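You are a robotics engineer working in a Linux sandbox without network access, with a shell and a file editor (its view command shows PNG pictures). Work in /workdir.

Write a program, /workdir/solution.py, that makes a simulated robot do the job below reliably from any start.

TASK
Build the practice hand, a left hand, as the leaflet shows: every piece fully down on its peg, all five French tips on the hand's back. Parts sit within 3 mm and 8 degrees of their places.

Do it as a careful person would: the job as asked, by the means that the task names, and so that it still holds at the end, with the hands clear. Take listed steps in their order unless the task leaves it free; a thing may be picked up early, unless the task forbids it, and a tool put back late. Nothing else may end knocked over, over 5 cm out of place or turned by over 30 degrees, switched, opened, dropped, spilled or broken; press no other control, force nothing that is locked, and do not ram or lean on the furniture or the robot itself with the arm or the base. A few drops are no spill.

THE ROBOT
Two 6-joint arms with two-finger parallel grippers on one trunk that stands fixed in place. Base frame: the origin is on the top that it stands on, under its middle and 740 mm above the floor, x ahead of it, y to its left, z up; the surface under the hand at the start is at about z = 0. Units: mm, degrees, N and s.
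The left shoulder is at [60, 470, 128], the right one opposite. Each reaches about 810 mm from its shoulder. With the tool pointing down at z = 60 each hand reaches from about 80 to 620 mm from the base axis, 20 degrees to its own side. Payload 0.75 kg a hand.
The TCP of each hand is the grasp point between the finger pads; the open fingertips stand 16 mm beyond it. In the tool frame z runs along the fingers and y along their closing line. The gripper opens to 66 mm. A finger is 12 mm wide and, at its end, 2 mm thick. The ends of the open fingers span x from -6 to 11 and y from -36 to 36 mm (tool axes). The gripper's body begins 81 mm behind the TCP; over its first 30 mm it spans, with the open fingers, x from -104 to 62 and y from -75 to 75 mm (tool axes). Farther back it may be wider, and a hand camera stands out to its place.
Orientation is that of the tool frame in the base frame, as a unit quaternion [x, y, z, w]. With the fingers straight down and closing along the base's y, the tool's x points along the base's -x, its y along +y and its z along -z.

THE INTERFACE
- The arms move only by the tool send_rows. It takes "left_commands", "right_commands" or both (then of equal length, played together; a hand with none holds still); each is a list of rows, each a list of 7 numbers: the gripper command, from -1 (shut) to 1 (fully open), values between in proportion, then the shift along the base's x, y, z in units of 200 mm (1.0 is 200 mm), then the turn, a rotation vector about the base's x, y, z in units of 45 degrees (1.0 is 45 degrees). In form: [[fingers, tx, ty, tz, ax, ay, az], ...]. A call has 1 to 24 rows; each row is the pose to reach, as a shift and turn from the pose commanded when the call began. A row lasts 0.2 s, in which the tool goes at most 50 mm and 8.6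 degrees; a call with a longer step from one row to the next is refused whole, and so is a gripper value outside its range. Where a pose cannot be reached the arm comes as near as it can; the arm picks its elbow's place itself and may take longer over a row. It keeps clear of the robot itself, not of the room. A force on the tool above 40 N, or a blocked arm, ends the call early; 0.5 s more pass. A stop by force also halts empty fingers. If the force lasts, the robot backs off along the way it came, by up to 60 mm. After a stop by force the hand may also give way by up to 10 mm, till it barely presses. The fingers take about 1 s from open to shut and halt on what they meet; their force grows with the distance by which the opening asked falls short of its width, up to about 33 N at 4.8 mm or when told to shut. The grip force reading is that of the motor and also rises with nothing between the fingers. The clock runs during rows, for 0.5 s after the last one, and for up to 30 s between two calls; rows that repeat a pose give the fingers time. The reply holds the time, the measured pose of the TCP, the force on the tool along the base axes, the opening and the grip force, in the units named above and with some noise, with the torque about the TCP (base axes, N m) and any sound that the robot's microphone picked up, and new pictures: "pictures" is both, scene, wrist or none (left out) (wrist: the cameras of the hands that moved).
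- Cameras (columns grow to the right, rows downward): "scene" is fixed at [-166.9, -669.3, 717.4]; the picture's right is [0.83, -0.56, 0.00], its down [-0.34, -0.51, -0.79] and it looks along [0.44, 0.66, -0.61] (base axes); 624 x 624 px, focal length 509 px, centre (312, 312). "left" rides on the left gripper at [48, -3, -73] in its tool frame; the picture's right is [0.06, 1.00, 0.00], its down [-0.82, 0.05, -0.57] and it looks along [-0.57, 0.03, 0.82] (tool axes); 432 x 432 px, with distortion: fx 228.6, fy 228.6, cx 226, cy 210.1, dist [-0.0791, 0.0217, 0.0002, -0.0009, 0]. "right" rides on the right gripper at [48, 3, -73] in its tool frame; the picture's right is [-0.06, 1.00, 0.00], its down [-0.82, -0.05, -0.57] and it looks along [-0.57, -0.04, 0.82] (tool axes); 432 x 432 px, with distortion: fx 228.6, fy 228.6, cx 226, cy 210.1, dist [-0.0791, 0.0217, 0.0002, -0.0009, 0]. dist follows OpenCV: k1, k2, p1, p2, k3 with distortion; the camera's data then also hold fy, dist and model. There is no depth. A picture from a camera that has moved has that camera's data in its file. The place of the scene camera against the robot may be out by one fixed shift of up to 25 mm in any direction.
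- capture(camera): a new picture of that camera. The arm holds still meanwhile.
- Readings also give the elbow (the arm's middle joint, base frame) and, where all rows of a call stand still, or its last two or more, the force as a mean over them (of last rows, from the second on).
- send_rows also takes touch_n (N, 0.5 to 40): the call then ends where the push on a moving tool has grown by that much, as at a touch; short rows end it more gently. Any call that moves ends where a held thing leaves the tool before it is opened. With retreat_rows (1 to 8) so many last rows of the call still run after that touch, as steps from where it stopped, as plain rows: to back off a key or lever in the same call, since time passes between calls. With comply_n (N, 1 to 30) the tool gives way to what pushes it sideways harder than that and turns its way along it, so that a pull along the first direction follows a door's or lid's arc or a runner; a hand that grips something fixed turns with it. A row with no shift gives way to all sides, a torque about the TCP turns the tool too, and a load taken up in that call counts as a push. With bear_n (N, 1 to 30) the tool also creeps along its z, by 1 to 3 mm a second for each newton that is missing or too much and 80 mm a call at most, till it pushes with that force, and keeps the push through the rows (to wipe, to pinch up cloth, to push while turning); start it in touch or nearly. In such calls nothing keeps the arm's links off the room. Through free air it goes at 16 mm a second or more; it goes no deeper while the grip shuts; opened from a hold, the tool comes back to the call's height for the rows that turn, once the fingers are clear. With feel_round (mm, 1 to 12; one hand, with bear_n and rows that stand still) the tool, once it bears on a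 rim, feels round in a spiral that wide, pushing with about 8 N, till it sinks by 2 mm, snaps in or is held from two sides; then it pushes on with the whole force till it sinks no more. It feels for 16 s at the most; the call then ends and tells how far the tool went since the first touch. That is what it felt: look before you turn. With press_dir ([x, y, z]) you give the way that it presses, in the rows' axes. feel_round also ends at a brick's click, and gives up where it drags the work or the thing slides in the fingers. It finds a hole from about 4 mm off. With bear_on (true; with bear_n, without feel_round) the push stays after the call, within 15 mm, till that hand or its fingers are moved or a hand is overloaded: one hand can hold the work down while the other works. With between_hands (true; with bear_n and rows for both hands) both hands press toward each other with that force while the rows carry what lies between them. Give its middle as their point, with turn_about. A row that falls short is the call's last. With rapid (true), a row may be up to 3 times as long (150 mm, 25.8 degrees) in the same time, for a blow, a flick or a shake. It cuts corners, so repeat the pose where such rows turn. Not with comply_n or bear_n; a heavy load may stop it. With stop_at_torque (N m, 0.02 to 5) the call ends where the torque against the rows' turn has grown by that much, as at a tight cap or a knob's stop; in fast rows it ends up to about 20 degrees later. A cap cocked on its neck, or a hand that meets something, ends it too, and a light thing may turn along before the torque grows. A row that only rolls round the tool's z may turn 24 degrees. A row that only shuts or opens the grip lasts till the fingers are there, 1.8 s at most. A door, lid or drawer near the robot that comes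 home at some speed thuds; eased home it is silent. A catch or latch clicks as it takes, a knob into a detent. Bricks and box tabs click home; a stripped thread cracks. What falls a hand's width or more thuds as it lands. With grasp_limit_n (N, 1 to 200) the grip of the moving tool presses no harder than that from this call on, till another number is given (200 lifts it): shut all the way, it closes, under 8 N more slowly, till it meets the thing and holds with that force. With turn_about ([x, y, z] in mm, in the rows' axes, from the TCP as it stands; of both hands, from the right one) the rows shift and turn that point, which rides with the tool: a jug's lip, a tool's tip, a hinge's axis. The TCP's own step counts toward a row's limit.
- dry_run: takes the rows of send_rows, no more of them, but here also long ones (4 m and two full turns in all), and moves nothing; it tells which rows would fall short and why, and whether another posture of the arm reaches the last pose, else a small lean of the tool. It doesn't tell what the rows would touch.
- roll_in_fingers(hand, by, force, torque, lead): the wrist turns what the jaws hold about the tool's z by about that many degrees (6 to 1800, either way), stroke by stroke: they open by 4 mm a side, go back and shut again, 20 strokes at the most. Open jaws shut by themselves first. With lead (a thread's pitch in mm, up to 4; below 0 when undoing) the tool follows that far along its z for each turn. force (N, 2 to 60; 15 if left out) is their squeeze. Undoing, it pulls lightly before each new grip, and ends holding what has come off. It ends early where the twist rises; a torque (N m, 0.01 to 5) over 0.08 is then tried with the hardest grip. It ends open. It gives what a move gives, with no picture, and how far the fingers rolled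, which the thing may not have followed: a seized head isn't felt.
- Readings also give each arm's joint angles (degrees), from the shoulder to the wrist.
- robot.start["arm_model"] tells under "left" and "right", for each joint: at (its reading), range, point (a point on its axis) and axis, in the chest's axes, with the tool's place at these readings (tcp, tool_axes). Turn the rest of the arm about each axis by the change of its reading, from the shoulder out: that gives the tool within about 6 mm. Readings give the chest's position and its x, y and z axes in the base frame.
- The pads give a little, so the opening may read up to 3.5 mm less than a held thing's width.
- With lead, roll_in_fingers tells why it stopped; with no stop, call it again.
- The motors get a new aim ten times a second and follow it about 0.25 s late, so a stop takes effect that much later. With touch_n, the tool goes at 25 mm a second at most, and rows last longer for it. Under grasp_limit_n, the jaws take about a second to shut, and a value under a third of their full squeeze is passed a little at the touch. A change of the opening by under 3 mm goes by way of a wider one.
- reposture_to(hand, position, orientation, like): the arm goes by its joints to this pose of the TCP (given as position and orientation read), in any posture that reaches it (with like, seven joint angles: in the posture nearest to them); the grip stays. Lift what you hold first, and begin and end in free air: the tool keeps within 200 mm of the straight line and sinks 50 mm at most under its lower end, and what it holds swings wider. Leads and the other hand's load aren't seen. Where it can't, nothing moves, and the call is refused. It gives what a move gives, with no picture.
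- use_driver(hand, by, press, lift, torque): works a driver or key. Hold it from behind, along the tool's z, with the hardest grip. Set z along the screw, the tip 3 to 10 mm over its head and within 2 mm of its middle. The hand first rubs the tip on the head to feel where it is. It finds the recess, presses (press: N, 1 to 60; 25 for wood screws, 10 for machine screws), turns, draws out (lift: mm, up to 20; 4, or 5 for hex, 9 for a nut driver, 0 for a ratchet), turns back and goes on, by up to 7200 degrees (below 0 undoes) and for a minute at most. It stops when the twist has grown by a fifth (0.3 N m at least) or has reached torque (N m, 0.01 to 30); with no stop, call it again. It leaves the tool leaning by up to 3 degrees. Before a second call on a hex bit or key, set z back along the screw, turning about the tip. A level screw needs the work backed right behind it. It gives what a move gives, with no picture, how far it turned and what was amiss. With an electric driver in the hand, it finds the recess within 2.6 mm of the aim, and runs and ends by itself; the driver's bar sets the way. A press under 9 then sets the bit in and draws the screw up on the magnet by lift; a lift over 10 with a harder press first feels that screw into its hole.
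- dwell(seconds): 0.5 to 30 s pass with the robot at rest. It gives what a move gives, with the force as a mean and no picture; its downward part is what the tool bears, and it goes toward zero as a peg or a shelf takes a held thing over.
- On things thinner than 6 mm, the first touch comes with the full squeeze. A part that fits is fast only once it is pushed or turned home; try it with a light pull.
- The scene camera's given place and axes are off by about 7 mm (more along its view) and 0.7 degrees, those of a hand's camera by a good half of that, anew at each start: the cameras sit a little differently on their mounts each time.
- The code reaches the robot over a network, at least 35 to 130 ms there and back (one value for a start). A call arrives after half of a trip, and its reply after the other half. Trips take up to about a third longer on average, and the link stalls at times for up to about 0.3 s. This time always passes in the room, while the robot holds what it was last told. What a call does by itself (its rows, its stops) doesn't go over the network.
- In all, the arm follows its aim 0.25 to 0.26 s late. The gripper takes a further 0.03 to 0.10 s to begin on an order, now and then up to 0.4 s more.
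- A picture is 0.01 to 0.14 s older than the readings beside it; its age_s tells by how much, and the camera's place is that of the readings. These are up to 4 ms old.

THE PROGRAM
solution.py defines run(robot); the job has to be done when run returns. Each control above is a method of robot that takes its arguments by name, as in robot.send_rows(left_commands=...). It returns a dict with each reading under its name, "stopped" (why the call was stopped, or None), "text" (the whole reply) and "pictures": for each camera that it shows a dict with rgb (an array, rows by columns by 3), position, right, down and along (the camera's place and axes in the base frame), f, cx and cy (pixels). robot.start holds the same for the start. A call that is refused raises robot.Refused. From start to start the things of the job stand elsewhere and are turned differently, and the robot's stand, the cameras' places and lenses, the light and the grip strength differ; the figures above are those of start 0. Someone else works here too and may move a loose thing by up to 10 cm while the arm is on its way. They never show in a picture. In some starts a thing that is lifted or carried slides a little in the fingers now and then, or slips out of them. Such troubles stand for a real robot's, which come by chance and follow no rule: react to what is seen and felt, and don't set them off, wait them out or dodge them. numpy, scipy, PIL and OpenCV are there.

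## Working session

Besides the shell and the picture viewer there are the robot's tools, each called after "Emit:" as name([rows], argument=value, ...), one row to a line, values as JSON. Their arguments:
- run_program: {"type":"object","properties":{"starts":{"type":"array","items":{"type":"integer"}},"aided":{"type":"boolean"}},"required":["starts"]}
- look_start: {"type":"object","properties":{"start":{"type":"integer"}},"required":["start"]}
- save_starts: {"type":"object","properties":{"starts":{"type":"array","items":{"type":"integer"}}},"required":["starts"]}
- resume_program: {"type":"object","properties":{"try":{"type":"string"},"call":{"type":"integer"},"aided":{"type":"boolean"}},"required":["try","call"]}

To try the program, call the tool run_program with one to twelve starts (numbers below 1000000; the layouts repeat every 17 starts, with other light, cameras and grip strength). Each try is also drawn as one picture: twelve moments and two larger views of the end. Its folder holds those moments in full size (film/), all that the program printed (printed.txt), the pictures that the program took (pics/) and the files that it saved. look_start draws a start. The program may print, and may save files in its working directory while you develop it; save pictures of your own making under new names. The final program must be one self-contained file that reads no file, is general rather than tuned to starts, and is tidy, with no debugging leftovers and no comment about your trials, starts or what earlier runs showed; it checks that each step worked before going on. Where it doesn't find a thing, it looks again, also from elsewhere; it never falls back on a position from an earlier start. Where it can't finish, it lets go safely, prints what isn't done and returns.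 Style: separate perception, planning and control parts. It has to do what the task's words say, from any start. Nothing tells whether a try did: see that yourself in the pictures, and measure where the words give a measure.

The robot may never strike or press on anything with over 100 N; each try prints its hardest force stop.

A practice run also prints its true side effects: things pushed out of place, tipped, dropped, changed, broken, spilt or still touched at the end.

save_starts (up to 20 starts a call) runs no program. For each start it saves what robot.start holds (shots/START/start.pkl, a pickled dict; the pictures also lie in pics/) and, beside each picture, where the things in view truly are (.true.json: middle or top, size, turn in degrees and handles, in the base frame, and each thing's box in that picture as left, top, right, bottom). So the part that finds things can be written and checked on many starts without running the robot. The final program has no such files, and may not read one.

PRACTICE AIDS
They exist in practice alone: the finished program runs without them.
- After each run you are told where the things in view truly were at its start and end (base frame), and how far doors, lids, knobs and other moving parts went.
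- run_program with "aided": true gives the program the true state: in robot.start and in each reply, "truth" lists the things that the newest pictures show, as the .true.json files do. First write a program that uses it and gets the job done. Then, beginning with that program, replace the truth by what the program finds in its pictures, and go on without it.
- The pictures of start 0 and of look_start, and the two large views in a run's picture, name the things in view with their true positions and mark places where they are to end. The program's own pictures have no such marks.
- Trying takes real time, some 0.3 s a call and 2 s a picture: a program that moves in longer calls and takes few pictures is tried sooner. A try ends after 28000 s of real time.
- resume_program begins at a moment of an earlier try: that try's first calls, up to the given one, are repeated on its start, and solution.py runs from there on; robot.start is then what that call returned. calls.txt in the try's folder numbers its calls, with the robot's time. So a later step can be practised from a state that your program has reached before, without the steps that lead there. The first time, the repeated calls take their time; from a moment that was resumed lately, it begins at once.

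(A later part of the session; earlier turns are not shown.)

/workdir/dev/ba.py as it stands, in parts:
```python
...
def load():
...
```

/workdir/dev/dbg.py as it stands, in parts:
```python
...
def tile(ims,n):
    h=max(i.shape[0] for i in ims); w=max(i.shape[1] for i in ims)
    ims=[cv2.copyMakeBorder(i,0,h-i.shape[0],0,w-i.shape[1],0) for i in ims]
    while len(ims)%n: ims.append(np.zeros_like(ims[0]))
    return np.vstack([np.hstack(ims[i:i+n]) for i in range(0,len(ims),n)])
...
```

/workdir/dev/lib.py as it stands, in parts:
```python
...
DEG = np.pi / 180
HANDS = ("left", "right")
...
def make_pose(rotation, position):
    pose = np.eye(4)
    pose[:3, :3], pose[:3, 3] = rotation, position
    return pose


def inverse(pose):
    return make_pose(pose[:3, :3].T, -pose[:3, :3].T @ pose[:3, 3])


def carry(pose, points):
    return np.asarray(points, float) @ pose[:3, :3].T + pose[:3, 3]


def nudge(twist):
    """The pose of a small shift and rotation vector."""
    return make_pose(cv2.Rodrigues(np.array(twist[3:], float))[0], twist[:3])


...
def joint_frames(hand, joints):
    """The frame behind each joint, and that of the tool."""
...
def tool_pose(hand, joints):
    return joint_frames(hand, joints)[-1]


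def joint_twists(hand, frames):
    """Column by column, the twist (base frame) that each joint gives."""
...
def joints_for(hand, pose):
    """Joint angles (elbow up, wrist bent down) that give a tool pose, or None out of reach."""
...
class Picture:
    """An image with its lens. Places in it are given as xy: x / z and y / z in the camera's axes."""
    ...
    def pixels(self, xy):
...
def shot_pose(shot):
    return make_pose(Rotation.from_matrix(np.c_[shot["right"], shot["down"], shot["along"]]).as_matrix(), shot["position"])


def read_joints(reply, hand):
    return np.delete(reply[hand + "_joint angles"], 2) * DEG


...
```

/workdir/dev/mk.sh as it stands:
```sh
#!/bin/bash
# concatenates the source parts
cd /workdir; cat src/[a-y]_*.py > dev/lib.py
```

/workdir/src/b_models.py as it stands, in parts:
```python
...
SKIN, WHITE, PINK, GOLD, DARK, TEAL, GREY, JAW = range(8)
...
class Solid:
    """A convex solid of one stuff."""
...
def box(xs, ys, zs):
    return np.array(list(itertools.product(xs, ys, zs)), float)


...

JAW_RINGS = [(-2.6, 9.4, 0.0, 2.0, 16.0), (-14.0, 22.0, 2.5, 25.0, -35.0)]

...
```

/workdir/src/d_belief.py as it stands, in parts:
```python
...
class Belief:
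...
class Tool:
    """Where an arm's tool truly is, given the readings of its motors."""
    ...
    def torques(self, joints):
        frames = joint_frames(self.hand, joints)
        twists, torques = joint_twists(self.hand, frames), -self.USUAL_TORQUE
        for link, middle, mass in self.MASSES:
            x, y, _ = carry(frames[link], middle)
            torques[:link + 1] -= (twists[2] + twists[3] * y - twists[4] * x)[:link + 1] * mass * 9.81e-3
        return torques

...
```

```bash
cd /workdir; python3 - <<'E'
import re
s=open('src/b_models.py').read()
a=s.index('JAW_RINGS ='); b=s.index('JAWS = ')
s=s[:a]+'''JAW_RINGS = ((-1.3, 8.6, 0.05, 1.7, 16.8), (-19.6, 19.1, 5.15, 24.6, -35))


def jaw_solids(side):
    """The wedge of one finger and the carriage behind it, from the plane in which the tips meet."""
    wedge = np.vstack([box((x0, x1), (side * y0, side * y1), (z,)) for x0, x1, y0, y1, z in JAW_RINGS])
    root = np.vstack([box((-21, 21), (side * 4.5, side * 48), (-38,)), box((-31, 25), (side * 6.5, side * 48), (-75,))])
    return [Solid(wedge, JAW), Solid(root, JAW, False)]


'''+s[b:]
open('src/b_models.py','w').write(s)
E
dev/mk.sh; cd dev; cat > t8.py <<'E'
from dbg import *
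T=Tool(Belief(),'right',np.zeros(6),0)
for s in (6,2):
  L=pickle.load(open(f'../runs/005_start{s}/log.pkl','rb'))['log']
  for h in HANDS:
    T.hand=h
    R=[(make_pose(c[1],c[0]),read_joints(r,h),r) for hh,c,r in L if hh==h]
    Q=np.array([r[1] for r in R]); dq=np.diff(Q,axis=0,prepend=Q[:1]); TQ=np.array([T.torques(q) for q in Q])
    ok=(abs(dq)>2*DEG)&np.array([r[2][h+'_gripper_width']>60 for r in R])[:,None]
    def f(x,full=False):
        C=np.array([joints_for(h,make_pose(P[:3,:3]@nudge(np.r_[0,0,0,x[3:6]*DEG])[:3,:3],P[:3,3]+x[:3])) for P,_,_ in R])
        e=(C-Q)/DEG-np.sign(dq)*x[6:12]-TQ*x[12:18]-x[18:24]
        return np.where(ok,e,np.nan) if full else np.r_[e[ok],x[12:]*.05,x[:6]*.01]
    r=least_squares(f,np.zeros(24),loss='soft_l1',f_scale=.2); x=r.x; e=f(x,True)
    print(s,h,'off',x[:6].round(1),'half',x[6:12].round(2),'k',x[12:18].round(2),'c',x[18:].round(2),'res',(1.48*np.nanmedian(abs(e),0)).round(2))
print(R[5][2]['text'])
L=pickle.load(open(f'../runs/004_start6/log.pkl','rb'))['log']
last=None
for h,c,r in L[:75]:
    q=read_joints(r,h)/DEG; C=joints_for(h,make_pose(c[1],c[0]))/DEG
    if last is not None: print(h[0],round(r['clock'],1),(C-last[0]).round(2),(q-last[1]).round(2))
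    last=C,q
E
OMP_NUM_THREADS=1 python3 t8.py
```

```text
6 left off [-0.4  1.1  6.5  0.9 -0.8 -0.1] half [0.3  0.49 0.57 0.22 0.14 0.38] k [ 0.   -0.12  0.15 -0.62 -0.44  0.  ] c [-0.14 -0.91 -0.47  0.06 -0.01 -0.  ] res [0.14 0.24 0.3  0.14 0.2  0.21]
6 right off [-0.7 -1.5 10.9 -1.3 -0.6  0. ] half [0.15 0.49 0.59 0.19 0.05 0.43] k [ 0.   -0.12 -0.26 -0.7  -0.55  0.  ] c [-0.01 -0.68 -0.67  0.05  0.01 -0.  ] res [0.17 0.22 0.22 0.14 0.18 0.21]
2 left off [-0.7 -0.1  5.1  0.5 -0.9  0.1] half [0.34 0.52 0.56 0.2  0.15 0.38] k [-0.   -0.12 -0.12 -0.57 -0.46  0.  ] c [ 0.04 -0.84 -0.72  0.03  0.12  0.01] res [0.11 0.17 0.15 0.17 0.15 0.19]
2 right off [ 0.9  0.2  6.  -0.  -1.1 -0.1] half [0.3  0.56 0.53 0.21 0.17 0.39] k [-0.   -0.1  -0.21 -0.73 -0.29 -0.  ] c [ 0.06 -0.88 -0.59 -0.    0.03  0.  ] res [0.14 0.14 0.17 0.15 0.15 0.21]
clock: 12.0
left_position: [299.6, 399.5, 260.3]
left_orientation: [0.001, 1.0, -0.001, -0.002]
left_wrist_force: [2.6, -1.3, 2.5]
left_wrist_torque: [0.05, 0.04, 0.03]
left_gripper_width: 66.0
left_gripper_force: 0.1
left_joint angles: [16.3, -20.3, 0.0, 104.6, 0.2, 95.9, 16.2]
left_elbow: [13.9, 484.0, 429.8]
right_position: [310.5, -141.4, 158.5]
right_orientation: [0.956, -0.1, -0.277, -0.011]
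right_wrist_force: [0.0, -0.5, -4.0]
right_wrist_torque: [0.05, -0.12, 0.02]
right_gripper_width: 66.0
right_gripper_force: 0.1
right_joint angles: [41.4, 24.4, 0.0, 75.1, 24.4, 101.6, -126.2]
right_elbow: [194.1, -351.8, 377.2]
right joints allow a turn about the tool's z of: [300.0, -50.0]
chest position: [0.2, 0.1, 128.0]
chest axes: [[1.0, 0.0, 0.0], [0.0, 1.0, 0.0], [0.0, 0.0, 1.0]]
l 6.6 [ 36.01  27.05 -18.22  20.28 -31.82 -59.94] [ 36.   27.  -17.2  20.3 -31.8 -59.6]
l 25.6 [ 0.3  0.  -0.   0.   0.  -0. ] [ 0.3  0.1  0.4  0.1 -0.3 -0.4]
l 26.4 [ 0.3  0.  -0.   0.   0.   0. ] [ 0.4  0.   0.  -0.1  0.   0.1]
l 27.2 [0.4 0.  0.  0.  0.  0. ] [0.2 0.1 0.  0.2 0.1 0. ]
l 28.0 [ 0.5  0.   0.  -0.  -0.   0. ] [ 0.5  0.   0.   0.  -0.1 -0.1]
l 28.8 [ 0.5 -0.   0.   0.  -0.  -0. ] [ 0.6  0.   0.  -0.1  0.3  0. ]
l 29.5 [-0.5  0.  -0.   0.   0.   0. ] [ 0.   0.1  0.   0.4  0.  -0.3]
l 30.3 [-0.5  0.   0.   0.   0.   0. ] [-0.3  0.   0.  -0.1 -0.3  0. ]
l 31.1 [-0.5  0.   0.  -0.  -0.   0. ] [-0.5  0.   0.  -0.2  0.1  0. ]
l 31.9 [-0.5 -0.   0.   0.  -0.   0. ] [-0.6  0.   0.   0.  -0.2  0. ]
l 32.6 [-0.5  0.  -0.  -0.   0.  -0. ] [-0.4  0.  -0.1 -0.1  0.   0.1]
l 33.4 [-0.5  0.  -0.  -0.   0.   0. ] [-0.6  0.   0.   0.1  0.   0.1]
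l 34.4 [-0.5 -0.   0.   0.  -0.  -0. ] [-0.5  0.   0.   0.1  0.3 -0.1]
l 35.2 [-0.5  0.   0.   0.   0.  -0. ] [-0.4  0.   0.  -0.1 -0.2  0.1]
l 36.0 [ 2. -0.  0.  0.  0.  0.] [ 1.5  0.   0.  -0.1  0.   0.1]
l 36.7 [-0.   0.3 -0.  -0.   0.   0. ] [ 0.   0.2  0.   0.  -0.2  0. ]
l 37.6 [0.  0.3 0.  0.  0.  0. ] [ 0.   0.4  0.   0.3  0.5 -0.2]
l 38.4 [-0.   0.4  0.   0.   0.   0. ] [ 0.   0.1  0.  -0.2 -0.6  0. ]
l 39.2 [-0.   0.5  0.  -0.   0.  -0. ] [0.  0.7 0.  0.1 0.3 0. ]
l 40.0 [ 0.   0.5  0.  -0.   0.   0. ] [ 0.   0.5  0.  -0.1 -0.1  0. ]
l 40.7 [ 0.  -0.5  0.   0.  -0.  -0. ] [0.  0.  0.  0.  0.1 0. ]
l 41.5 [ 0.  -0.5  0.   0.   0.   0. ] [ 0.   0.   0.  -0.1  0.   0. ]
l 42.3 [ 0.  -0.5  0.  -0.   0.   0. ] [ 0.  -0.3  0.   0.   0.   0. ]
l 43.1 [ 0.  -0.5  0.   0.  -0.   0. ] [ 0.  -0.3  0.   0.   0.2  0. ]
l 43.8 [ 0.  -0.5 -0.  -0.   0.   0. ] [ 0.  -0.6  0.   0.   0.1  0. ]
l 44.6 [-0.  -0.5  0.   0.  -0.  -0. ] [ 0.  -0.6  0.   0.  -0.1  0. ]
l 45.4 [-0.  -0.5  0.  -0.   0.   0. ] [ 0.  -0.6  0.   0.  -0.2  0. ]
l 46.2 [ 0.  -0.5  0.   0.  -0.   0. ] [ 0.  -0.4  0.   0.3  0.1  0. ]
l 47.0 [0. 2. 0. 0. 0. 0.] [ 0.   0.7  0.  -0.1 -0.2  0. ]
l 47.8 [ 0.   0.   0.3 -0.   0.   0. ] [ 0.   0.1  0.  -0.1  0.   0. ]
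l 48.5 [-0.   0.   0.3  0.   0.   0. ] [ 0.   0.   0.3 -0.1 -0.1  0. ]
l 49.3 [ 0.   0.   0.4  0.  -0.   0. ] [ 0.   0.   0.5  0.2 -0.1  0. ]
l 50.1 [ 0.  -0.   0.5  0.   0.   0. ] [0.  0.  0.5 0.1 0.2 0. ]
l 50.9 [ 0.   0.   0.5 -0.  -0.  -0. ] [ 0.   0.   0.6 -0.1 -0.2  0. ]
l 51.7 [ 0.   0.  -0.5  0.   0.   0. ] [ 0.   0.1 -0.1 -0.2  0.4  0.1]
l 52.4 [ 0.   0.  -0.5  0.   0.   0. ] [ 0.   0.  -0.4 -0.1  0.1  0. ]
l 53.2 [ 0.   0.  -0.5  0.  -0.  -0. ] [ 0.   0.  -0.4  0.3  0.   0. ]
l 54.0 [ 0.  -0.  -0.5  0.   0.   0. ] [ 0.   0.  -0.4  0.  -0.4  0. ]
l 54.8 [ 0.   0.  -0.5 -0.   0.   0. ] [ 0.   0.1 -0.7  0.   0.2  0. ]
l 55.7 [-0.   0.  -0.5  0.   0.  -0. ] [ 0.   0.  -0.4  0.  -0.1  0. ]
l 56.4 [ 0.   0.  -0.5 -0.  -0.   0. ] [ 0.   0.  -0.7  0.   0.2  0. ]
l 57.2 [ 0.  -0.  -0.5  0.   0.   0. ] [ 0.   0.  -0.6  0.   0.1  0. ]
l 58.0 [ 0. -0.  2.  0.  0.  0.] [ 0.   0.   1.7 -0.1 -0.7  0. ]
l 58.8 [ 0.   0.   0.   0.6  0.  -0. ] [ 0.   0.   0.1  0.5  0.3 -0.2]
l 59.5 [0.  0.  0.  0.6 0.  0. ] [0.  0.  0.  0.8 0.1 0. ]
l 60.3 [0.  0.  0.  0.8 0.  0. ] [ 0.   0.   0.   0.8  0.  -0.1]
l 61.1 [0. 0. 0. 1. 0. 0.] [0.  0.  0.  0.8 0.3 0. ]
l 61.9 [0. 0. 0. 1. 0. 0.] [ 0.   0.   0.   0.6 -0.2  0.2]
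l 62.7 [ 0.  0.  0. -1.  0.  0.] [ 0.   0.   0.   0.  -0.2 -0.1]
l 63.4 [ 0.  0.  0. -1.  0.  0.] [ 0.   0.   0.  -1.  -0.1 -0.1]
l 64.2 [ 0.  0.  0. -1.  0. -0.] [ 0.   0.   0.  -1.1  0.1  0.1]
l 65.0 [ 0.  0.  0. -1.  0.  0.] [ 0.   0.   0.  -1.2  0.2  0.1]
l 65.8 [ 0.  0.  0. -1.  0.  0.] [ 0.   0.   0.  -0.9 -0.3  0. ]
l 66.6 [ 0.  0.  0. -1.  0.  0.] [ 0.   0.   0.  -1.1  0.1  0.1]
l 67.3 [ 0.  0.  0. -1.  0.  0.] [ 0.   0.   0.  -0.9  0.4 -0.1]
l 68.1 [ 0.  0.  0. -1.  0.  0.] [ 0.   0.   0.  -1.  -0.1  0. ]
l 68.9 [0. 0. 0. 4. 0. 0.] [ 0.   0.   0.   3.7  0.  -0.2]
l 69.7 [ 0.   0.   0.   0.   0.6 -0. ] [0.  0.  0.1 0.1 0.  0. ]
l 70.6 [0.  0.  0.  0.  0.6 0. ] [ 0.   0.   0.  -0.2  0.6  0.1]
l 71.5 [0.  0.  0.  0.  0.8 0. ] [0.  0.  0.  0.1 0.9 0. ]
l 72.4 [-0.  0.  0.  0.  1. -0.] [ 0.   0.1  0.   0.2  0.9 -0.1]
l 73.4 [0. 0. 0. 0. 1. 0.] [ 0.   0.   0.   0.   1.2 -0.2]
l 74.2 [ 0.  0.  0.  0. -1.  0.] [ 0.   0.   0.  -0.2 -0.5  0.2]
l 74.9 [ 0.  0.  0.  0. -1.  0.] [ 0.   0.   0.   0.  -1.2  0. ]
l 75.7 [-0.  0.  0.  0. -1. -0.] [ 0.   0.   0.  -0.1 -0.5  0.1]
l 76.5 [ 0.  0.  0.  0. -1.  0.] [ 0.   0.  -0.1  0.  -1.1  0. ]
l 77.3 [ 0.  0.  0.  0. -1. -0.] [ 0.   0.   0.  -0.1 -1.   0.1]
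l 78.1 [ 0.  0.  0.  0. -1.  0.] [ 0.  0.  0.  0. -1.  0.]
l 78.8 [ 0.  0.  0.  0. -1. -0.] [ 0.   0.   0.   0.1 -0.9  0. ]
l 79.6 [ 0.  0.  0.  0. -1.  0.] [ 0.   0.   0.   0.  -1.1 -0.1]
l 80.4 [ 0.  0.  0. -0.  4.  0.] [0.  0.  0.  0.  3.4 0.2]
l 81.2 [0.  0.  0.  0.  0.  0.6] [ 0.1  0.  -0.1  0.   0.1  0.3]
l 81.9 [0.  0.  0.  0.  0.  0.6] [0.  0.  0.  0.  0.  0.3]
l 82.7 [0.  0.  0.  0.  0.  0.8] [ 0.   0.   0.1  0.  -0.1  0.9]
```

```bash
cd /workdir; cat > solution.py <<'E'
import sys; sys.path.insert(0,'/workdir/dev')
from dbg import *
def run(robot):
    h='right'; st=robot.start
    M=inverse(tool_pose(h,read_joints(st,h)))@shot_pose(st['pictures'][h])
    def cap():
        s=robot.capture(camera=h)['pictures'][h]; return shot_pose(s)@inverse(M)
    def rd(r): return make_pose(Rotation.from_quat(r[h+'_orientation']).as_matrix(),r[h+'_position'])
    def show(tag,L):
        L=np.array([np.r_[T[:3,3],Rotation.from_matrix(T[:3,:3]@L[0][:3,:3].T).as_rotvec(degrees=True)] for T in L]); L=L-L[0]
        print(tag); print(L[1:].round(2).T)
    def send(rows,**k): return robot.send_rows(right_commands=[[1.,*map(float,np.array(r)/200),0,0,0] for r in rows],**k)
    r=send([(-10*i,30*i,0) for i in range(1,8)])
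    print(r['right_position'],r['right_orientation'],r['right_joint angles'],robot.capture(camera=h)['pictures'][h]['position'])
    show('captures',[cap() for i in range(5)])
    show('dwell',[rd(robot.dwell(seconds=.5)) for i in range(10)])
    show('zero rows',[rd(send([(0,0,0)])) for i in range(14)])
    show('zero rows x6',[rd(send([(0,0,0)]*6)) for i in range(10)])
    show('down 2',[rd(send([(0,0,-2)])) for i in range(20)])
    show('down 2 touch',[rd(send([(0,0,-2)],touch_n=10)) for i in range(14)])
    show('down 2 slow',[rd(send([(0,0,-.4*k) for k in range(1,6)])) for i in range(14)])
    r=send([(0,0,-5*k) for k in range(1,24)],touch_n=5); print(r['text'])
    r=send([(0,0,-.1)]); print(r['right_position'],r['right_wrist_force'])
    r=send([(0,0,0)],bear_n=10); print(r['text'][:400])
    r=send([(0,0,0)]*10,bear_n=10); print(r['text'][:400])
    r=send([(0,0,0)]); print(r['right_position'],r['right_wrist_force'])
    r=send([(0,0,20)]); print(r['right_position'],r['right_wrist_force'])
    r=send([(0,0,20)]); print(r['right_position'],r['right_wrist_force'])
E
python3 - <<'E'
import json
T=json.load(open('/workdir/shots/4/pics/000_scene.true.json')); T=T if isinstance(T,list) else T['things']
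print([(t['name'],t['centre'],t['yaw']) for t in T])
import pickle; print(pickle.load(open('/workdir/shots/4/start.pkl','rb'))['right_position'])
E
```

```text
[('wrist piece', [262.0, -62.0, 37.0], 35.0), ('gold cuff', [163.0, -215.0, 12.0], -173.0), ('palm piece', [326.0, -195.0, 56.0], 98.0), ('long finger joint', [209.0, 355.0, 24.0], -85.0), ('short finger joint', [208.0, 285.0, 22.0], -110.0), ('fingertip', [382.0, 104.0, 22.0], 49.0), ('long finger joint', [465.0, -119.0, 30.0], 41.0), ('short finger joint', [403.0, 270.0, 22.0], 172.0), ('fingertip', [279.0, 304.0, 22.0], 151.0), ('long finger joint', [189.0, -81.0, 30.0], 30.0), ('short finger joint', [204.0, 63.0, 22.0], 161.0), ('fingertip', [276.0, -144.0, 22.0], 27.0), ('long finger joint', [365.0, 277.0, 30.0], 0.0), ('short finger joint', [400.0, 381.0, 16.0], 160.0), ('fingertip', [452.0, 215.0, 22.0], -68.0), ('thumb joint', [280.0, 57.0, 26.0], 74.0)]
[281.9, -54.6, 260.9]
```

```bash
cd /workdir; sed -i 's/r=send(\[(-10\*i,30\*i,0) for i in range(1,8)\])/r=send([(-62*i\/8,-255*i\/8,0) for i in range(1,9)]); r=send([(0,0,-30),(0,0,-55),(0,0,-55)])/' solution.py; grep -n "255" solution.py
```

```text
13:    r=send([(-62*i/8,-255*i/8,0) for i in range(1,9)]); r=send([(0,0,-30),(0,0,-55),(0,0,-55)])
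```

Emit:
run_program(starts=[4], aided=true)

```text
start 4: the program ran to its end; ended at 109 s after 97 calls; force stops 0; side effects: none; picture: runs/006_start4/film.png
truly, at the start (base frame, mm): wrist piece middle [262.0, -62.0, 37.0], turned 35.0 degrees; gold cuff middle [163.0, -215.0, 12.0], turned -173.0 degrees; palm piece middle [326.0, -195.0, 56.0], turned 98.0 degrees; long finger joint middle [209.0, 355.0, 24.0], turned -85.0 degrees; short finger joint middle [208.0, 285.0, 22.0], turned -110.0 degrees; fingertip middle [382.0, 104.0, 22.0], turned 49.0 degrees; long finger joint middle [465.0, -119.0, 30.0], turned 41.0 degrees; short finger joint middle [403.0, 270.0, 22.0], turned 172.0 degrees; fingertip middle [279.0, 304.0, 22.0], turned 151.0 degrees; long finger joint middle [189.0, -81.0, 30.0], turned 30.0 degrees; short finger joint middle [204.0, 63.0, 22.0], turned 161.0 degrees; fingertip middle [276.0, -144.0, 22.0], turned 27.0 degrees; long finger joint middle [365.0, 277.0, 30.0], turned 0.0 degrees; short finger joint middle [400.0, 381.0, 16.0], turned 160.0 degrees; fingertip middle [452.0, 215.0, 22.0], turned -68.0 degrees; thumb joint middle [280.0, 57.0, 26.0], turned 74.0 degrees
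truly, at the end (base frame, mm): wrist piece middle [262.0, -62.0, 37.0], turned 35.0 degrees; gold cuff middle [163.0, -215.0, 12.0], turned -173.0 degrees; palm piece middle [326.0, -195.0, 56.0], turned 98.0 degrees; long finger joint middle [209.0, 355.0, 24.0], turned -85.0 degrees; short finger joint middle [208.0, 285.0, 22.0], turned -110.0 degrees; fingertip middle [382.0, 104.0, 22.0], turned 49.0 degrees; long finger joint middle [465.0, -119.0, 30.0], turned 41.0 degrees; short finger joint middle [403.0, 270.0, 22.0], turned 172.0 degrees; fingertip middle [279.0, 304.0, 22.0], turned 151.0 degrees; long finger joint middle [189.0, -81.0, 30.0], turned 30.0 degrees; short finger joint middle [204.0, 63.0, 22.0], turned 161.0 degrees; long finger joint middle [365.0, 277.0, 30.0], turned 0.0 degrees; short finger joint middle [400.0, 381.0, 16.0], turned 160.0 degrees; fingertip middle [452.0, 215.0, 22.0], turned -68.0 degrees; thumb joint middle [280.0, 57.0, 26.0], turned 74.0 degrees; thumb tip middle [202.0, -301.0, 24.0], turned 6.0 degrees
     0.  ]]
down 2 slow
[[  0.1    0.5    0.4    0.2    0.3    0.4    0.4    0.4    0.1    0.4    0.6    0.6    0.5 ]
 [ -0.2    0.3    0.4    0.1    0.4    0.6    0.4    0.1    0.     0.3    0.6    0.4    0.7 ]
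 [ -1.3   -3.1   -5.8   -7.6   -9.7  -11.1  -14.2  -16.2  -17.6  -19.6  -21.3  -23.   -25.1 ]
 [  0.12   0.12   0.12   0.     0.12   0.12   0.12   0.     0.     0.12   0.12   0.12   0.12]
 [ -0.11  -0.11  -0.11   0.    -0.11  -0.11  -0.11   0.     0.    -0.11  -0.11  -0.11  -0.11]
 [ -0.    -0.    -0.     0.    -0.    -0.    -0.     0.     0.    -0.    -0.    -0.    -0.  ]]
clock: 102.4
left_position: [295.8, 195.0, 261.1]
left_orientation: [0.002, 1.0, 0.007, -0.008]
left_wrist_force: [-0.2, 0.4, -0.4]
left_wrist_torque: [0.02, 0.03, 0.03]
left_gripper_width: 66.1
left_gripper_force: 0.0
left_joint angles: [49.3, 1.7, 0.0, 81.7, 0.2, 97.8, 49.1]
left_elbow: [105.1, 418.1, 426.0]
right_position: [218.3, -311.2, 23.7]
right_orientation: [-0.005, 1.0, 0.001, -0.001]
right_wrist_force: [-0.1, -0.2, 2.5]
right_wrist_torque: [0.22, -0.05, -0.08]
right_gripper_width: 65.8
right_gripper_force: 0.1
right_joint angles: [44.9, -9.3, 0.0, 143.8, 0.3, 45.5, 44.1]
right_elbow: [67.0, -463.0, 434.0]
right joints allow a turn about the tool's z of: [130.0, -220.0]
chest position: [0.0, 0.0, 128.2]
chest axes: [[1.0, 0.0, 0.0], [0.0, 1.0, 0.0], [0.0, 0.0, 1.0]]
stopped in row 21 (right hand): the force on the tool changed by as much as was asked; the commanded pose now lies on the row's line, as far along as the tool got
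[217.1, -312.5, 23.9] [-0.2, 0.4, 0.3]
clock: 104.1
left_position: [295.8, 195.0, 261.1]
left_orientation: [0.002, 1.0, 0.007, -0.008]
left_wrist_force: [0.3, 0.2, 0.2]
left_wrist_torque: [0.01, -0.03, 0.03]
left_gripper_width: 66.1
left_gripper_force: 0.1
left_joint angles: [49.3, 1.7, 0.0, 81.7, 0.2, 97.8, 49.1]
left_elbow: [105.1, 418.1, 426.0]
right_position: [216.9, -312.5, 23.7]
right_orientation: [-0.005, 1.0, -0.002, -0.004]
ri
clock: 106.7
left_position: [295.8, 195.0, 261.1]
left_orientation: [0.002, 1.0, 0.007, -0.008]
left_wrist_force: [0.8, -0.2, 0.8]
left_mean force: [0.13, 0.07, -0.03]
left_wrist_torque: [0.01, 0.01, 0.01]
left_gripper_width: 66.1
left_gripper_force: 0.1
left_joint angles: [49.3, 1.7, 0.0, 81.7, 0.2, 97.8, 49.1]
left_elbow: [105.1, 418.1, 426.0]
right_position: [217.0, -312.3, 23.7]
right_orientat
[217.0, -312.3, 23.7] [-3.8, -3.9, 11.7]
[214.6, -315.2, 35.9] [0.2, 0.4, -4.8]
[214.6, -315.0, 55.1] [-1.2, 0.0, -3.7]
```

```bash
cd /workdir; head -52 runs/006_start4/printed.txt; tail -12 runs/006_start4/calls.txt | cut -c1-200
```

```text
[219.3, -310.8, 212.9] [-0.005, 1.0, -0.003, -0.005] [44.9, -24.9, 0.0, 117.3, 0.1, 88.3, 44.3] [ 171.7 -307.3  286.1]
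captures
[[-0.   -0.   -0.   -0.  ]
 [-0.   -0.01 -0.01 -0.01]
 [-0.   -0.   -0.   -0.  ]
 [-0.   -0.01 -0.01 -0.01]
 [ 0.    0.    0.    0.  ]
 [ 0.   -0.    0.    0.  ]]
dwell
[[ 0.   -0.1  -0.1  -0.3  -0.3  -0.4  -0.4  -0.5  -0.5 ]
 [ 0.   -0.1  -0.2  -0.3  -0.3  -0.4  -0.4  -0.5  -0.5 ]
 [ 0.   -0.1  -0.2  -0.3  -0.3  -0.4  -0.5  -0.5  -0.5 ]
 [ 0.   -0.11 -0.11 -0.11 -0.11 -0.11 -0.11 -0.11 -0.11]
 [ 0.   -0.   -0.   -0.   -0.   -0.   -0.   -0.   -0.  ]
 [ 0.    0.    0.    0.    0.    0.    0.    0.    0.  ]]
zero rows
[[ 0.   0.   0.   0.   0.   0.   0.   0.   0.   0.   0.1  0.1  0.1]
 [-0.1 -0.1 -0.1 -0.1 -0.1 -0.2 -0.2 -0.2 -0.2 -0.2 -0.3 -0.3 -0.3]
 [ 0.   0.   0.   0.   0.   0.   0.   0.  -0.1 -0.1 -0.1 -0.1 -0.1]
 [ 0.   0.   0.   0.   0.   0.   0.   0.   0.   0.   0.   0.   0. ]
 [ 0.   0.   0.   0.   0.   0.   0.   0.   0.   0.   0.   0.   0. ]
 [ 0.   0.   0.   0.   0.   0.   0.   0.   0.   0.   0.   0.   0. ]]
zero rows x6
[[ 0.    0.    0.    0.    0.    0.    0.    0.    0.  ]
 [ 0.   -0.3  -0.3  -0.3  -0.3  -0.3  -0.4  -0.4  -0.4 ]
 [ 0.    0.    0.    0.    0.    0.    0.    0.    0.  ]
 [ 0.    0.11  0.11  0.11  0.11  0.11  0.11  0.11  0.11]
 [ 0.    0.    0.    0.    0.    0.   -0.11 -0.11 -0.11]
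 [ 0.   -0.12 -0.12 -0.12 -0.12 -0.12 -0.11 -0.11 -0.11]]
down 2
[[ -0.1   -0.2    0.1   -0.2    0.    -0.1    0.1    0.1   -0.3    0.1   -0.4   -0.3   -0.6   -0.6   -0.5   -0.7   -0.7   -0.2   -0.2 ]
 [  0.    -0.6   -0.1   -0.2    0.1   -0.4   -0.1    0.3   -0.4    0.1   -0.2   -0.2   -0.7   -0.5   -0.3   -0.6   -0.5   -0.2   -0.1 ]
 [ -2.2   -3.9   -5.8   -7.4   -8.9  -11.6  -12.8  -14.7  -16.9  -18.6  -20.8  -22.6  -25.   -26.3  -27.6  -30.   -32.1  -33.9  -35.9 ]
 [  0.    -0.11   0.     0.     0.12   0.12   0.12   0.23   0.23   0.23   0.23   0.23   0.12   0.23   0.23   0.23   0.23   0.23   0.23]
 [  0.    -0.    -0.11  -0.11  -0.11  -0.11  -0.11  -0.23  -0.11  -0.23  -0.23  -0.23  -0.11  -0.23  -0.23  -0.23  -0.23  -0.23  -0.23]
 [  0.     0.     0.     0.    -0.     0.11   0.11   0.11   0.11   0.11   0.11   0.11   0.11   0.11   0.11   0.11   0.11   0.11   0.11]]
down 2 touch
[[  0.1    0.5    0.     0.     0.1    0.6    0.1    0.7    0.     0.     0.4    0.     0.5 ]
 [  0.3    0.4   -0.2   -0.2    0.2    0.5    0.3    0.6    0.1    0.1    0.4    0.2    0.4 ]
 [ -1.7   -4.7   -6.1   -8.7  -10.4  -12.7  -14.2  -16.4  -18.8  -19.7  -21.8  -23.8  -26.  ]
 [  0.     0.     0.     0.     0.     0.     0.     0.    -0.12   0.     0.     0.     0.  ]
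 [  0.     0.     0.     0.     0.     0.     0.     0.     0.11   0.     0.     0.     0.  ]
 [  0.     0.     0.     0.     0.     0.     0.     0.     0.     0.     0.     0.     0.  ]]
down 2 slow
[[  0.1    0.5    0.4    0.2    0.3    0.4    0.4    0.4    0.1    0.4    0.6    0.6    0.5 ]
 [ -0.2    0.3    0.4    0.1    0.4    0.6    0.4    0.1    0.     0.3    0.6    0.4    0.7 ]
 [ -1.3   -3.1   -5.8   -7.6   -9.7  -11.1  -14.2  -16.2  -17.6  -19.6  -21.3  -23.   -25.1 ]
 [  0.12   0.12   0.12   0.     0.12   0.12   0.12   0.     0.     0.12   0.12   0.12   0.12]
 [ -0.11  -0.11  -0.11   0.    -0.11  -0.11  -0.11   0.     0.    -0.11  -0.11  -0.11  -0.11]
 [ -0.    -0.    -0.     0.    -0.    -0.    -0.     0.     0.    -0.    -0.    -0.    -0.  ]]
clock: 102.4
left_position: [295.8, 195.0, 261.1]
86 90.9 s send_rows
87 92.5 s send_rows
88 94.2 s send_rows
89 95.8 s send_rows
90 97.5 s send_rows
91 102.4 s send_rows
92 103.2 s send_rows
93 104.1 s send_rows
94 106.7 s send_rows
95 107.5 s send_rows
96 108.4 s send_rows
97 109.2 s send_rows
```

```bash
cd /workdir/dev; cat > t9.py <<'E'
from dbg import *
L=pickle.load(open(f'../runs/004_start6/log.pkl','rb'))['log']
for h,c,r in L[1:36]:
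    T=make_pose(Rotation.from_quat(r[h+'_orientation']).as_matrix(),r[h+'_position']); C=make_pose(c[1],c[0]); F=tool_pose(h,read_joints(r,h))
    print((T[:3,3]-C[:3,3]).round(1),Rotation.from_matrix(T[:3,:3]@C[:3,:3].T).as_rotvec(degrees=True).round(2),((joints_for(h,T)-joints_for(h,C))/DEG).round(2),((joints_for(h,T)-read_joints(r,h))/DEG).round(2))
E
python3 t9.py; ls ../runs/004_start6 ../runs/006_start4
```

```text
[1.4 3.9 3. ] [0.08 1.14 0.2 ] [-0.85 -0.07 -0.51  0.9   1.51 -0.22] [-0.08 -0.03 -0.01  0.08 -0.02 -0.1 ]
[ 0.5  3.7 -0.6] [0.34 1.27 0.04] [-0.72  0.1  -0.12  0.9   1.26 -0.36] [ 0.04  0.04 -0.02 -0.02  0.03  0.16]
[ 0.2  3.4 -1. ] [ 0.42  1.22 -0.15] [-0.67  0.17 -0.16  0.87  1.31 -0.5 ] [-0.    0.11 -0.06  0.05  0.08 -0.08]
[ 1.5  4.2 -1.4] [0.35 1.46 0.19] [-0.93  0.17 -0.06  1.09  1.27 -0.45] [-0.06  0.01  0.04  0.07 -0.06 -0.03]
[ 2.1  3.7 -1.5] [0.33 1.31 0.14] [-0.92  0.26 -0.15  1.02  1.18 -0.53] [-0.06  0.1  -0.05  0.   -0.05 -0.  ]
[ 0.4  4.3 -2.1] [ 0.62  1.37 -0.05] [-0.75  0.16  0.02  0.88  1.36 -0.46] [ 0.01 -0.01  0.11 -0.04 -0.17  0.06]
[-4.2  1.2 -1.5] [ 0.34  1.57 -0.77] [-0.24  0.21 -0.07  1.31  1.38 -0.72] [ 0.03 -0.05  0.03 -0.01 -0.15  0.1 ]
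[-4.4  0.2 -1.1] [ 0.09  1.42 -0.89] [-0.16  0.2  -0.06  1.39  1.14 -0.88] [-0.09 -0.06  0.03  0.18 -0.08 -0.06]
[-4.4  0.5 -1.6] [ 0.42  1.37 -0.96] [-0.09  0.31 -0.22  1.08  1.4  -0.74] [-0.02  0.05 -0.12  0.06  0.07  0.08]
[-3.3  0.5 -1.4] [ 0.24  1.21 -0.83] [-0.18  0.26 -0.15  1.09  1.14 -0.81] [-0.02  0.   -0.05  0.07  0.01  0.01]
[-3.9 -0.1 -1.6] [ 0.25  1.15 -0.89] [-0.05  0.29 -0.16  1.01  1.08 -0.75] [ 0.01  0.03  0.04  0.09 -0.04 -0.03]
[-3.4  0.2 -1.4] [ 0.15  1.27 -0.67] [-0.16  0.24 -0.09  1.12  1.03 -0.65] [ 0.01 -0.02  0.11  0.1  -0.1  -0.03]
[-4.7  0.6 -1.7] [ 0.24  1.45 -0.8 ] [-0.11  0.18  0.01  1.2   1.2  -0.68] [ 0.05 -0.08  0.21  0.08 -0.22  0.04]
[-4.3 -0.3 -1.7] [ 0.29  1.32 -0.84] [-0.02  0.34 -0.22  1.03  1.22 -0.6 ] [ 0.04  0.08 -0.03  0.01 -0.01  0.02]
[-0.1  2.7 -1.7] [ 0.41  1.24 -0.08] [-0.56  0.25 -0.13  0.82  1.16 -0.36] [ 0.   -0.02  0.07 -0.09 -0.07  0.16]
[ 0.1  2.5 -0.4] [ 0.18  1.05 -0.08] [-0.57  0.12 -0.12  0.86  0.99 -0.43] [-0.   -0.05  0.08 -0.06 -0.04  0.09]
[-1.6  2.6 -1.4] [ 0.27  1.59 -0.52] [-0.63  0.24 -0.12  1.37  1.46 -0.88] [-0.07 -0.02  0.07  0.15 -0.07 -0.16]
[-0.1  2.1  1.8] [-0.2   0.92 -0.23] [-0.59 -0.08 -0.17  1.08  0.94 -0.69] [-0.02 -0.04  0.02  0.06  0.01  0.03]
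[-0.8  2.3 -0.4] [ 0.05  1.26 -0.32] [-0.59  0.12 -0.07  1.2   1.08 -0.76] [-0.03 -0.04  0.12  0.09 -0.15 -0.04]
[-0.5  2.4 -0.5] [ 0.09  1.19 -0.38] [-0.61  0.14 -0.1   1.15  1.1  -0.85] [-0.05 -0.02  0.1   0.13 -0.03 -0.13]
[-0.2  2.1 -4.8] [ 0.58  1.44 -0.28] [-0.55  0.6  -0.04  0.98  1.06 -0.66] [ 0.01 -0.06  0.16 -0.04 -0.17  0.06]
[ 0.3  1.5 -9. ] [ 0.98  1.74 -0.29] [-0.55  1.1  -0.04  0.98  1.06 -0.66] [ 0.01 -0.06  0.16  0.06 -0.17  0.06]
[  0.5   1.2 -10.4] [ 1.2   1.87 -0.33] [-0.55  1.34 -0.15  0.93  1.19 -0.64] [ 0.01 -0.02  0.04  0.02 -0.04  0.08]
[  0.2   1.5 -12.2] [ 1.51  2.06 -0.47] [-0.55  1.51 -0.13  0.91  1.39 -0.7 ] [ 0.02 -0.05  0.06 -0.01 -0.04  0.02]
[  0.3   1.8 -11.6] [ 1.5   2.1  -0.49] [-0.61  1.47 -0.18  0.97  1.52 -0.74] [-0.04  0.01  0.01  0.05 -0.   -0.02]
[  0.3   1.6 -10.6] [ 1.39  2.05 -0.56] [-0.63  1.41 -0.26  1.04  1.57 -0.83] [-0.06  0.05 -0.06  0.13  0.14 -0.11]
[  1.    0.9 -10. ] [ 1.19  1.81 -0.42] [-0.58  1.36 -0.25  0.95  1.26 -0.73] [-0.02  0.1  -0.06  0.04  0.03 -0.01]
[ -0.4   0.5 -10.7] [ 1.17  2.22 -0.37] [-0.54  1.37 -0.13  1.24  1.32 -0.6 ] [ 0.03  0.01  0.07  0.02 -0.01  0.12]
[-0.7  2.   0.7] [ 0.    1.1  -0.29] [-0.54  0.06 -0.2   1.07  1.09 -0.62] [ 0.03 -0.   -0.01 -0.04 -0.04  0.1 ]
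[0.2 1.4 1.6] [-0.16  0.99 -0.31] [-0.6   0.15 -0.43  1.13  1.08 -0.73] [-0.03 -0.02  0.06  0.11 -0.05 -0.01]
[0.4 1.4 1.5] [-0.22  0.83 -0.23] [-0.57  0.05 -0.29  1.03  0.84 -0.69] [-0.   -0.11  0.21  0.11 -0.18  0.03]
[0.2 1.  1.5] [-0.2   1.08 -0.28] [-0.59  0.2  -0.46  1.2   1.06 -0.71] [-0.03  0.04 -0.07  0.08  0.13  0.01]
[-0.2  1.1  1.4] [-0.26  1.1  -0.28] [-0.58  0.13 -0.34  1.27  0.98 -0.74] [-0.02 -0.04  0.06  0.06 -0.14 -0.02]
[0.1 0.7 1.1] [-0.33  1.13 -0.28] [-0.62  0.21 -0.35  1.36  0.91 -0.84] [-0.05  0.05 -0.06  0.25 -0.02 -0.11]
[-1.4  3.9 -3.5] [ 0.74  1.44 -0.29] [-0.54  0.22  0.17  0.82  1.33 -0.52] [ 0.03 -0.04  0.07 -0.1  -0.    0.1 ]
../runs/004_start6:
calls.txt
film
film.png
log.pkl
pics
printed.txt
solution.py

../runs/006_start4:
calls.txt
film
film.png
pics
printed.txt
solution.py
```

```bash
cd /workdir/dev; cat > t10.py <<'E'
from dbg import *
L=pickle.load(open(f'../runs/004_start6/log.pkl','rb'))['log']
A=[];B=[]
for h,c,r in L[1:]:
    q=read_joints(r,h); F=joint_frames(h,q); J=joint_twists(h,F); p=F[-1][:3,3]
    Jp=np.vstack([(J[:3]+np.cross(J[3:].T,p).T)/1000,J[3:]])
    A.append(Jp.T@np.r_[r[h+'_wrist_force'],r[h+'_wrist_torque']]); B.append((joints_for(h,make_pose(c[1],c[0]))-q)/DEG)
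A=np.array(A);B=np.array(B)
for i in list(range(0,42,2)): print(A[i].round(2),B[i].round(2))
for j in range(6):
    k=np.polyfit(A[:,j],B[:,j],1); print(j,k.round(2),np.std(B[:,j]).round(2),np.std(B[:,j]-np.polyval(k,A[:,j])).round(2),A[:,j].std().round(2))
E
python3 t10.py
```

```text
[-0.06 -1.3  -1.1   0.13 -0.2   0.03] [ 0.77  0.04  0.5  -0.82 -1.53  0.12]
[-0.12 -0.21  0.37 -0.1   0.28 -0.04] [ 0.67 -0.06  0.1  -0.82 -1.23  0.42]
[-0.34 -0.36  0.1  -0.07  0.22  0.07] [ 0.87 -0.16  0.1  -1.02 -1.23  0.52]
[ 0.43 -0.35  0.52  0.07  0.57  0.03] [ 0.27 -0.26  0.1  -1.32 -1.53  0.82]
[-0.08 -0.1   0.48 -0.1   0.32 -0.03] [ 0.07 -0.26  0.1  -1.02 -1.33  0.82]
[-0.41 -0.44  0.08 -0.15  0.19 -0.04] [ 0.07 -0.26  0.2  -0.92 -1.13  0.72]
[ 0.22 -0.35  0.53  0.07  0.58  0.04] [ 0.17 -0.26  0.2  -1.12 -1.43  0.72]
[ 0.1  -0.6  -0.14  0.05  0.12 -0.03] [ 0.57 -0.26  0.2  -0.92 -1.23  0.52]
[ 0.24  0.41  1.32 -0.09  0.75  0.06] [ 0.57 -0.26  0.2  -1.22 -1.53  0.72]
[ 0.04 -0.17  0.59 -0.21  0.44 -0.1 ] [ 0.57 -0.16  0.2  -1.12 -1.23  0.72]
[-0.11 -0.07 -0.59  0.11 -0.31  0.02] [ 0.57 -0.66  0.2  -1.02 -1.23  0.72]
[-0.05  0.8  -0.61  0.1  -0.79  0.02] [ 0.57 -1.36  0.2  -0.92 -1.23  0.72]
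[-0.53  1.4   0.48 -0.32 -0.31 -0.06] [ 0.57 -1.46  0.2  -0.92 -1.53  0.72]
[-0.24  0.16 -1.38  0.15 -0.99  0.02] [ 0.57 -1.26  0.2  -0.92 -1.23  0.72]
[ 0.07 -0.15  0.63 -0.08  0.48 -0.04] [ 0.57 -0.06  0.2  -1.12 -1.13  0.72]
[ 0.07 -0.78 -1.04  0.23 -0.45  0.01] [ 0.57 -0.16  0.5  -0.92 -1.03  0.72]
[-0.14 -0.92 -1.15  0.18 -0.35  0.08] [ 0.57 -0.16  0.4  -1.22 -1.13  0.72]
[ 0.12  0.4   2.1  -0.3   1.26 -0.05] [ 0.57 -0.26 -0.1  -0.92 -1.33  0.62]
[ 0.55  0.63  2.01 -0.1   1.19  0.04] [ 0.57 -0.26 -0.3  -1.12 -1.43  0.62]
[0.43 0.14 1.   0.06 0.71 0.05] [ 0.57 -0.36 -0.2  -1.12 -1.23  0.62]
[ 0.25  0.6   2.35 -0.25  1.38  0.  ] [ 0.57 -0.36 -0.1  -1.12 -1.33  0.62]
0 [-0.1   0.53] 0.15 0.14 0.28
1 [-0.34 -0.43] 0.31 0.25 0.56
2 [-0.08  0.18] 0.15 0.12 1.03
3 [-0.32 -1.05] 0.17 0.16 0.15
4 [-0.22 -1.17] 0.23 0.19 0.6
5 [-1.18  0.73] 0.18 0.18 0.05
```

```bash
cd /workdir; cat dev/clear.py
```

```text
from kin import *
def grid(xs,ys,zs): return np.stack(np.meshgrid(xs,ys,zs),-1).reshape(-1,3)
def tool_points(w=66):
    P=[]
    for z in np.linspace(16,-81,11):
        t=(16-z)/97
        P.append(grid([-6-12*t,2,11+12*t],[-w/2-3-38*t,-w/2-2-19*t,-w/2,w/2,w/2+2+19*t,w/2+3+38*t],[z]))
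    P.append(grid(np.linspace(-104,62,10),np.linspace(-75,75,9),[-81,-111]))
    P.append(grid(np.linspace(-104,50,6),[-40,0,40],[-140,-170]))
    P.append(grid([-40,0,40],[-40,0,40],[-200,-230]))
    return np.vstack(P)
TP=tool_points()
def clearance(h,q,things,base):
    p,R,ax,pt=fk(h,q,True); P=TP@R.T+p
    r=np.zeros(len(P))
    F=np.linspace(pt[2],pt[3],8); P=np.vstack([P,F]); r=np.r_[r,np.full(8,40)]
    d=[P[:,2]-6-r]
    for t in things:
        c=t['centre']; rad=max(t['size'])/2 if t['tilt']>30 else t['size'][0]/2
        d.append(np.maximum(np.hypot(P[:,0]-c[0],P[:,1]-c[1])-rad,P[:,2]-t['foot_top_z'][1])-r)
    d.append(np.maximum(np.hypot(P[:,0]-base[0],P[:,1]-base[1])-60,P[:,2]-40)-r)
    d.append(np.maximum.reduce([(base[0]+125-P[:,0])*.866+P[:,2]*.5,abs(P[:,1]-base[1])-225,P[:,2]-275])-r)
    d.append(np.hypot(P[:,0],P[:,1])-50-r)
    d.append(np.maximum(np.hypot(P[:,0]-60,abs(P[:,1])-470)-110,P[:,2]-200)-r)
    d.append(650-P[:,0]-r); d.append(600-P[:,1]-r)
    return min(x.min() for x in d)
LIM=np.array([[-170,170],[-100,67],[6,174],[-170,170],[12,122],[-170,170]])
def ok(q): return q is not None and (q>LIM[:,0]).all() and (q<LIM[:,1]).all()
```

```bash
cd /workdir/dev; cat > t11.py <<'E'
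from dbg import *
import json
ims=[]
for s in (1,4,7,12):
    st=pickle.load(open(f'../shots/{s}/start.pkl','rb')); p=st['pictures']['scene']; pic=Picture(p,np.ones(3)); C=inverse(shot_pose(p))
    im=cv2.convertScaleAbs(cv2.resize(p['rgb'][...,::-1],None,fx=1.3,fy=1.3),alpha=1.4)
    for z in (0,50,100,200,300,400):
        for x in (-150,-100,-50,0):
            X=carry(C,[[x,0,z]]); u=pic.pixels(X[:,:2]/X[:,2:])[0]*1.3; cv2.circle(im,tuple(u.astype(int)),2,(0,255,255),-1)
    ims.append(im[:700]); print(s,p['position'],st['left_position'],st['right_position'])
cv2.imwrite('/tmp/a.png',tile(ims,2))
E
python3 t11.py
```

```text
1 [-471.1 -612.1 1027.4] [425.9, 346.2, 219.1] [347.8, -46.9, 217.6]
4 [ -401.6 -1079.7  1136.1] [296.0, 194.9, 260.8] [281.9, -54.6, 260.9]
7 [-271.  -465.7  690.5] [298.3, 190.8, 291.7] [280.6, -61.2, 269.6]
12 [-173.6  -90.  1303.1] [315.6, 275.3, 290.9] [288.5, 5.6, 219.6]
```

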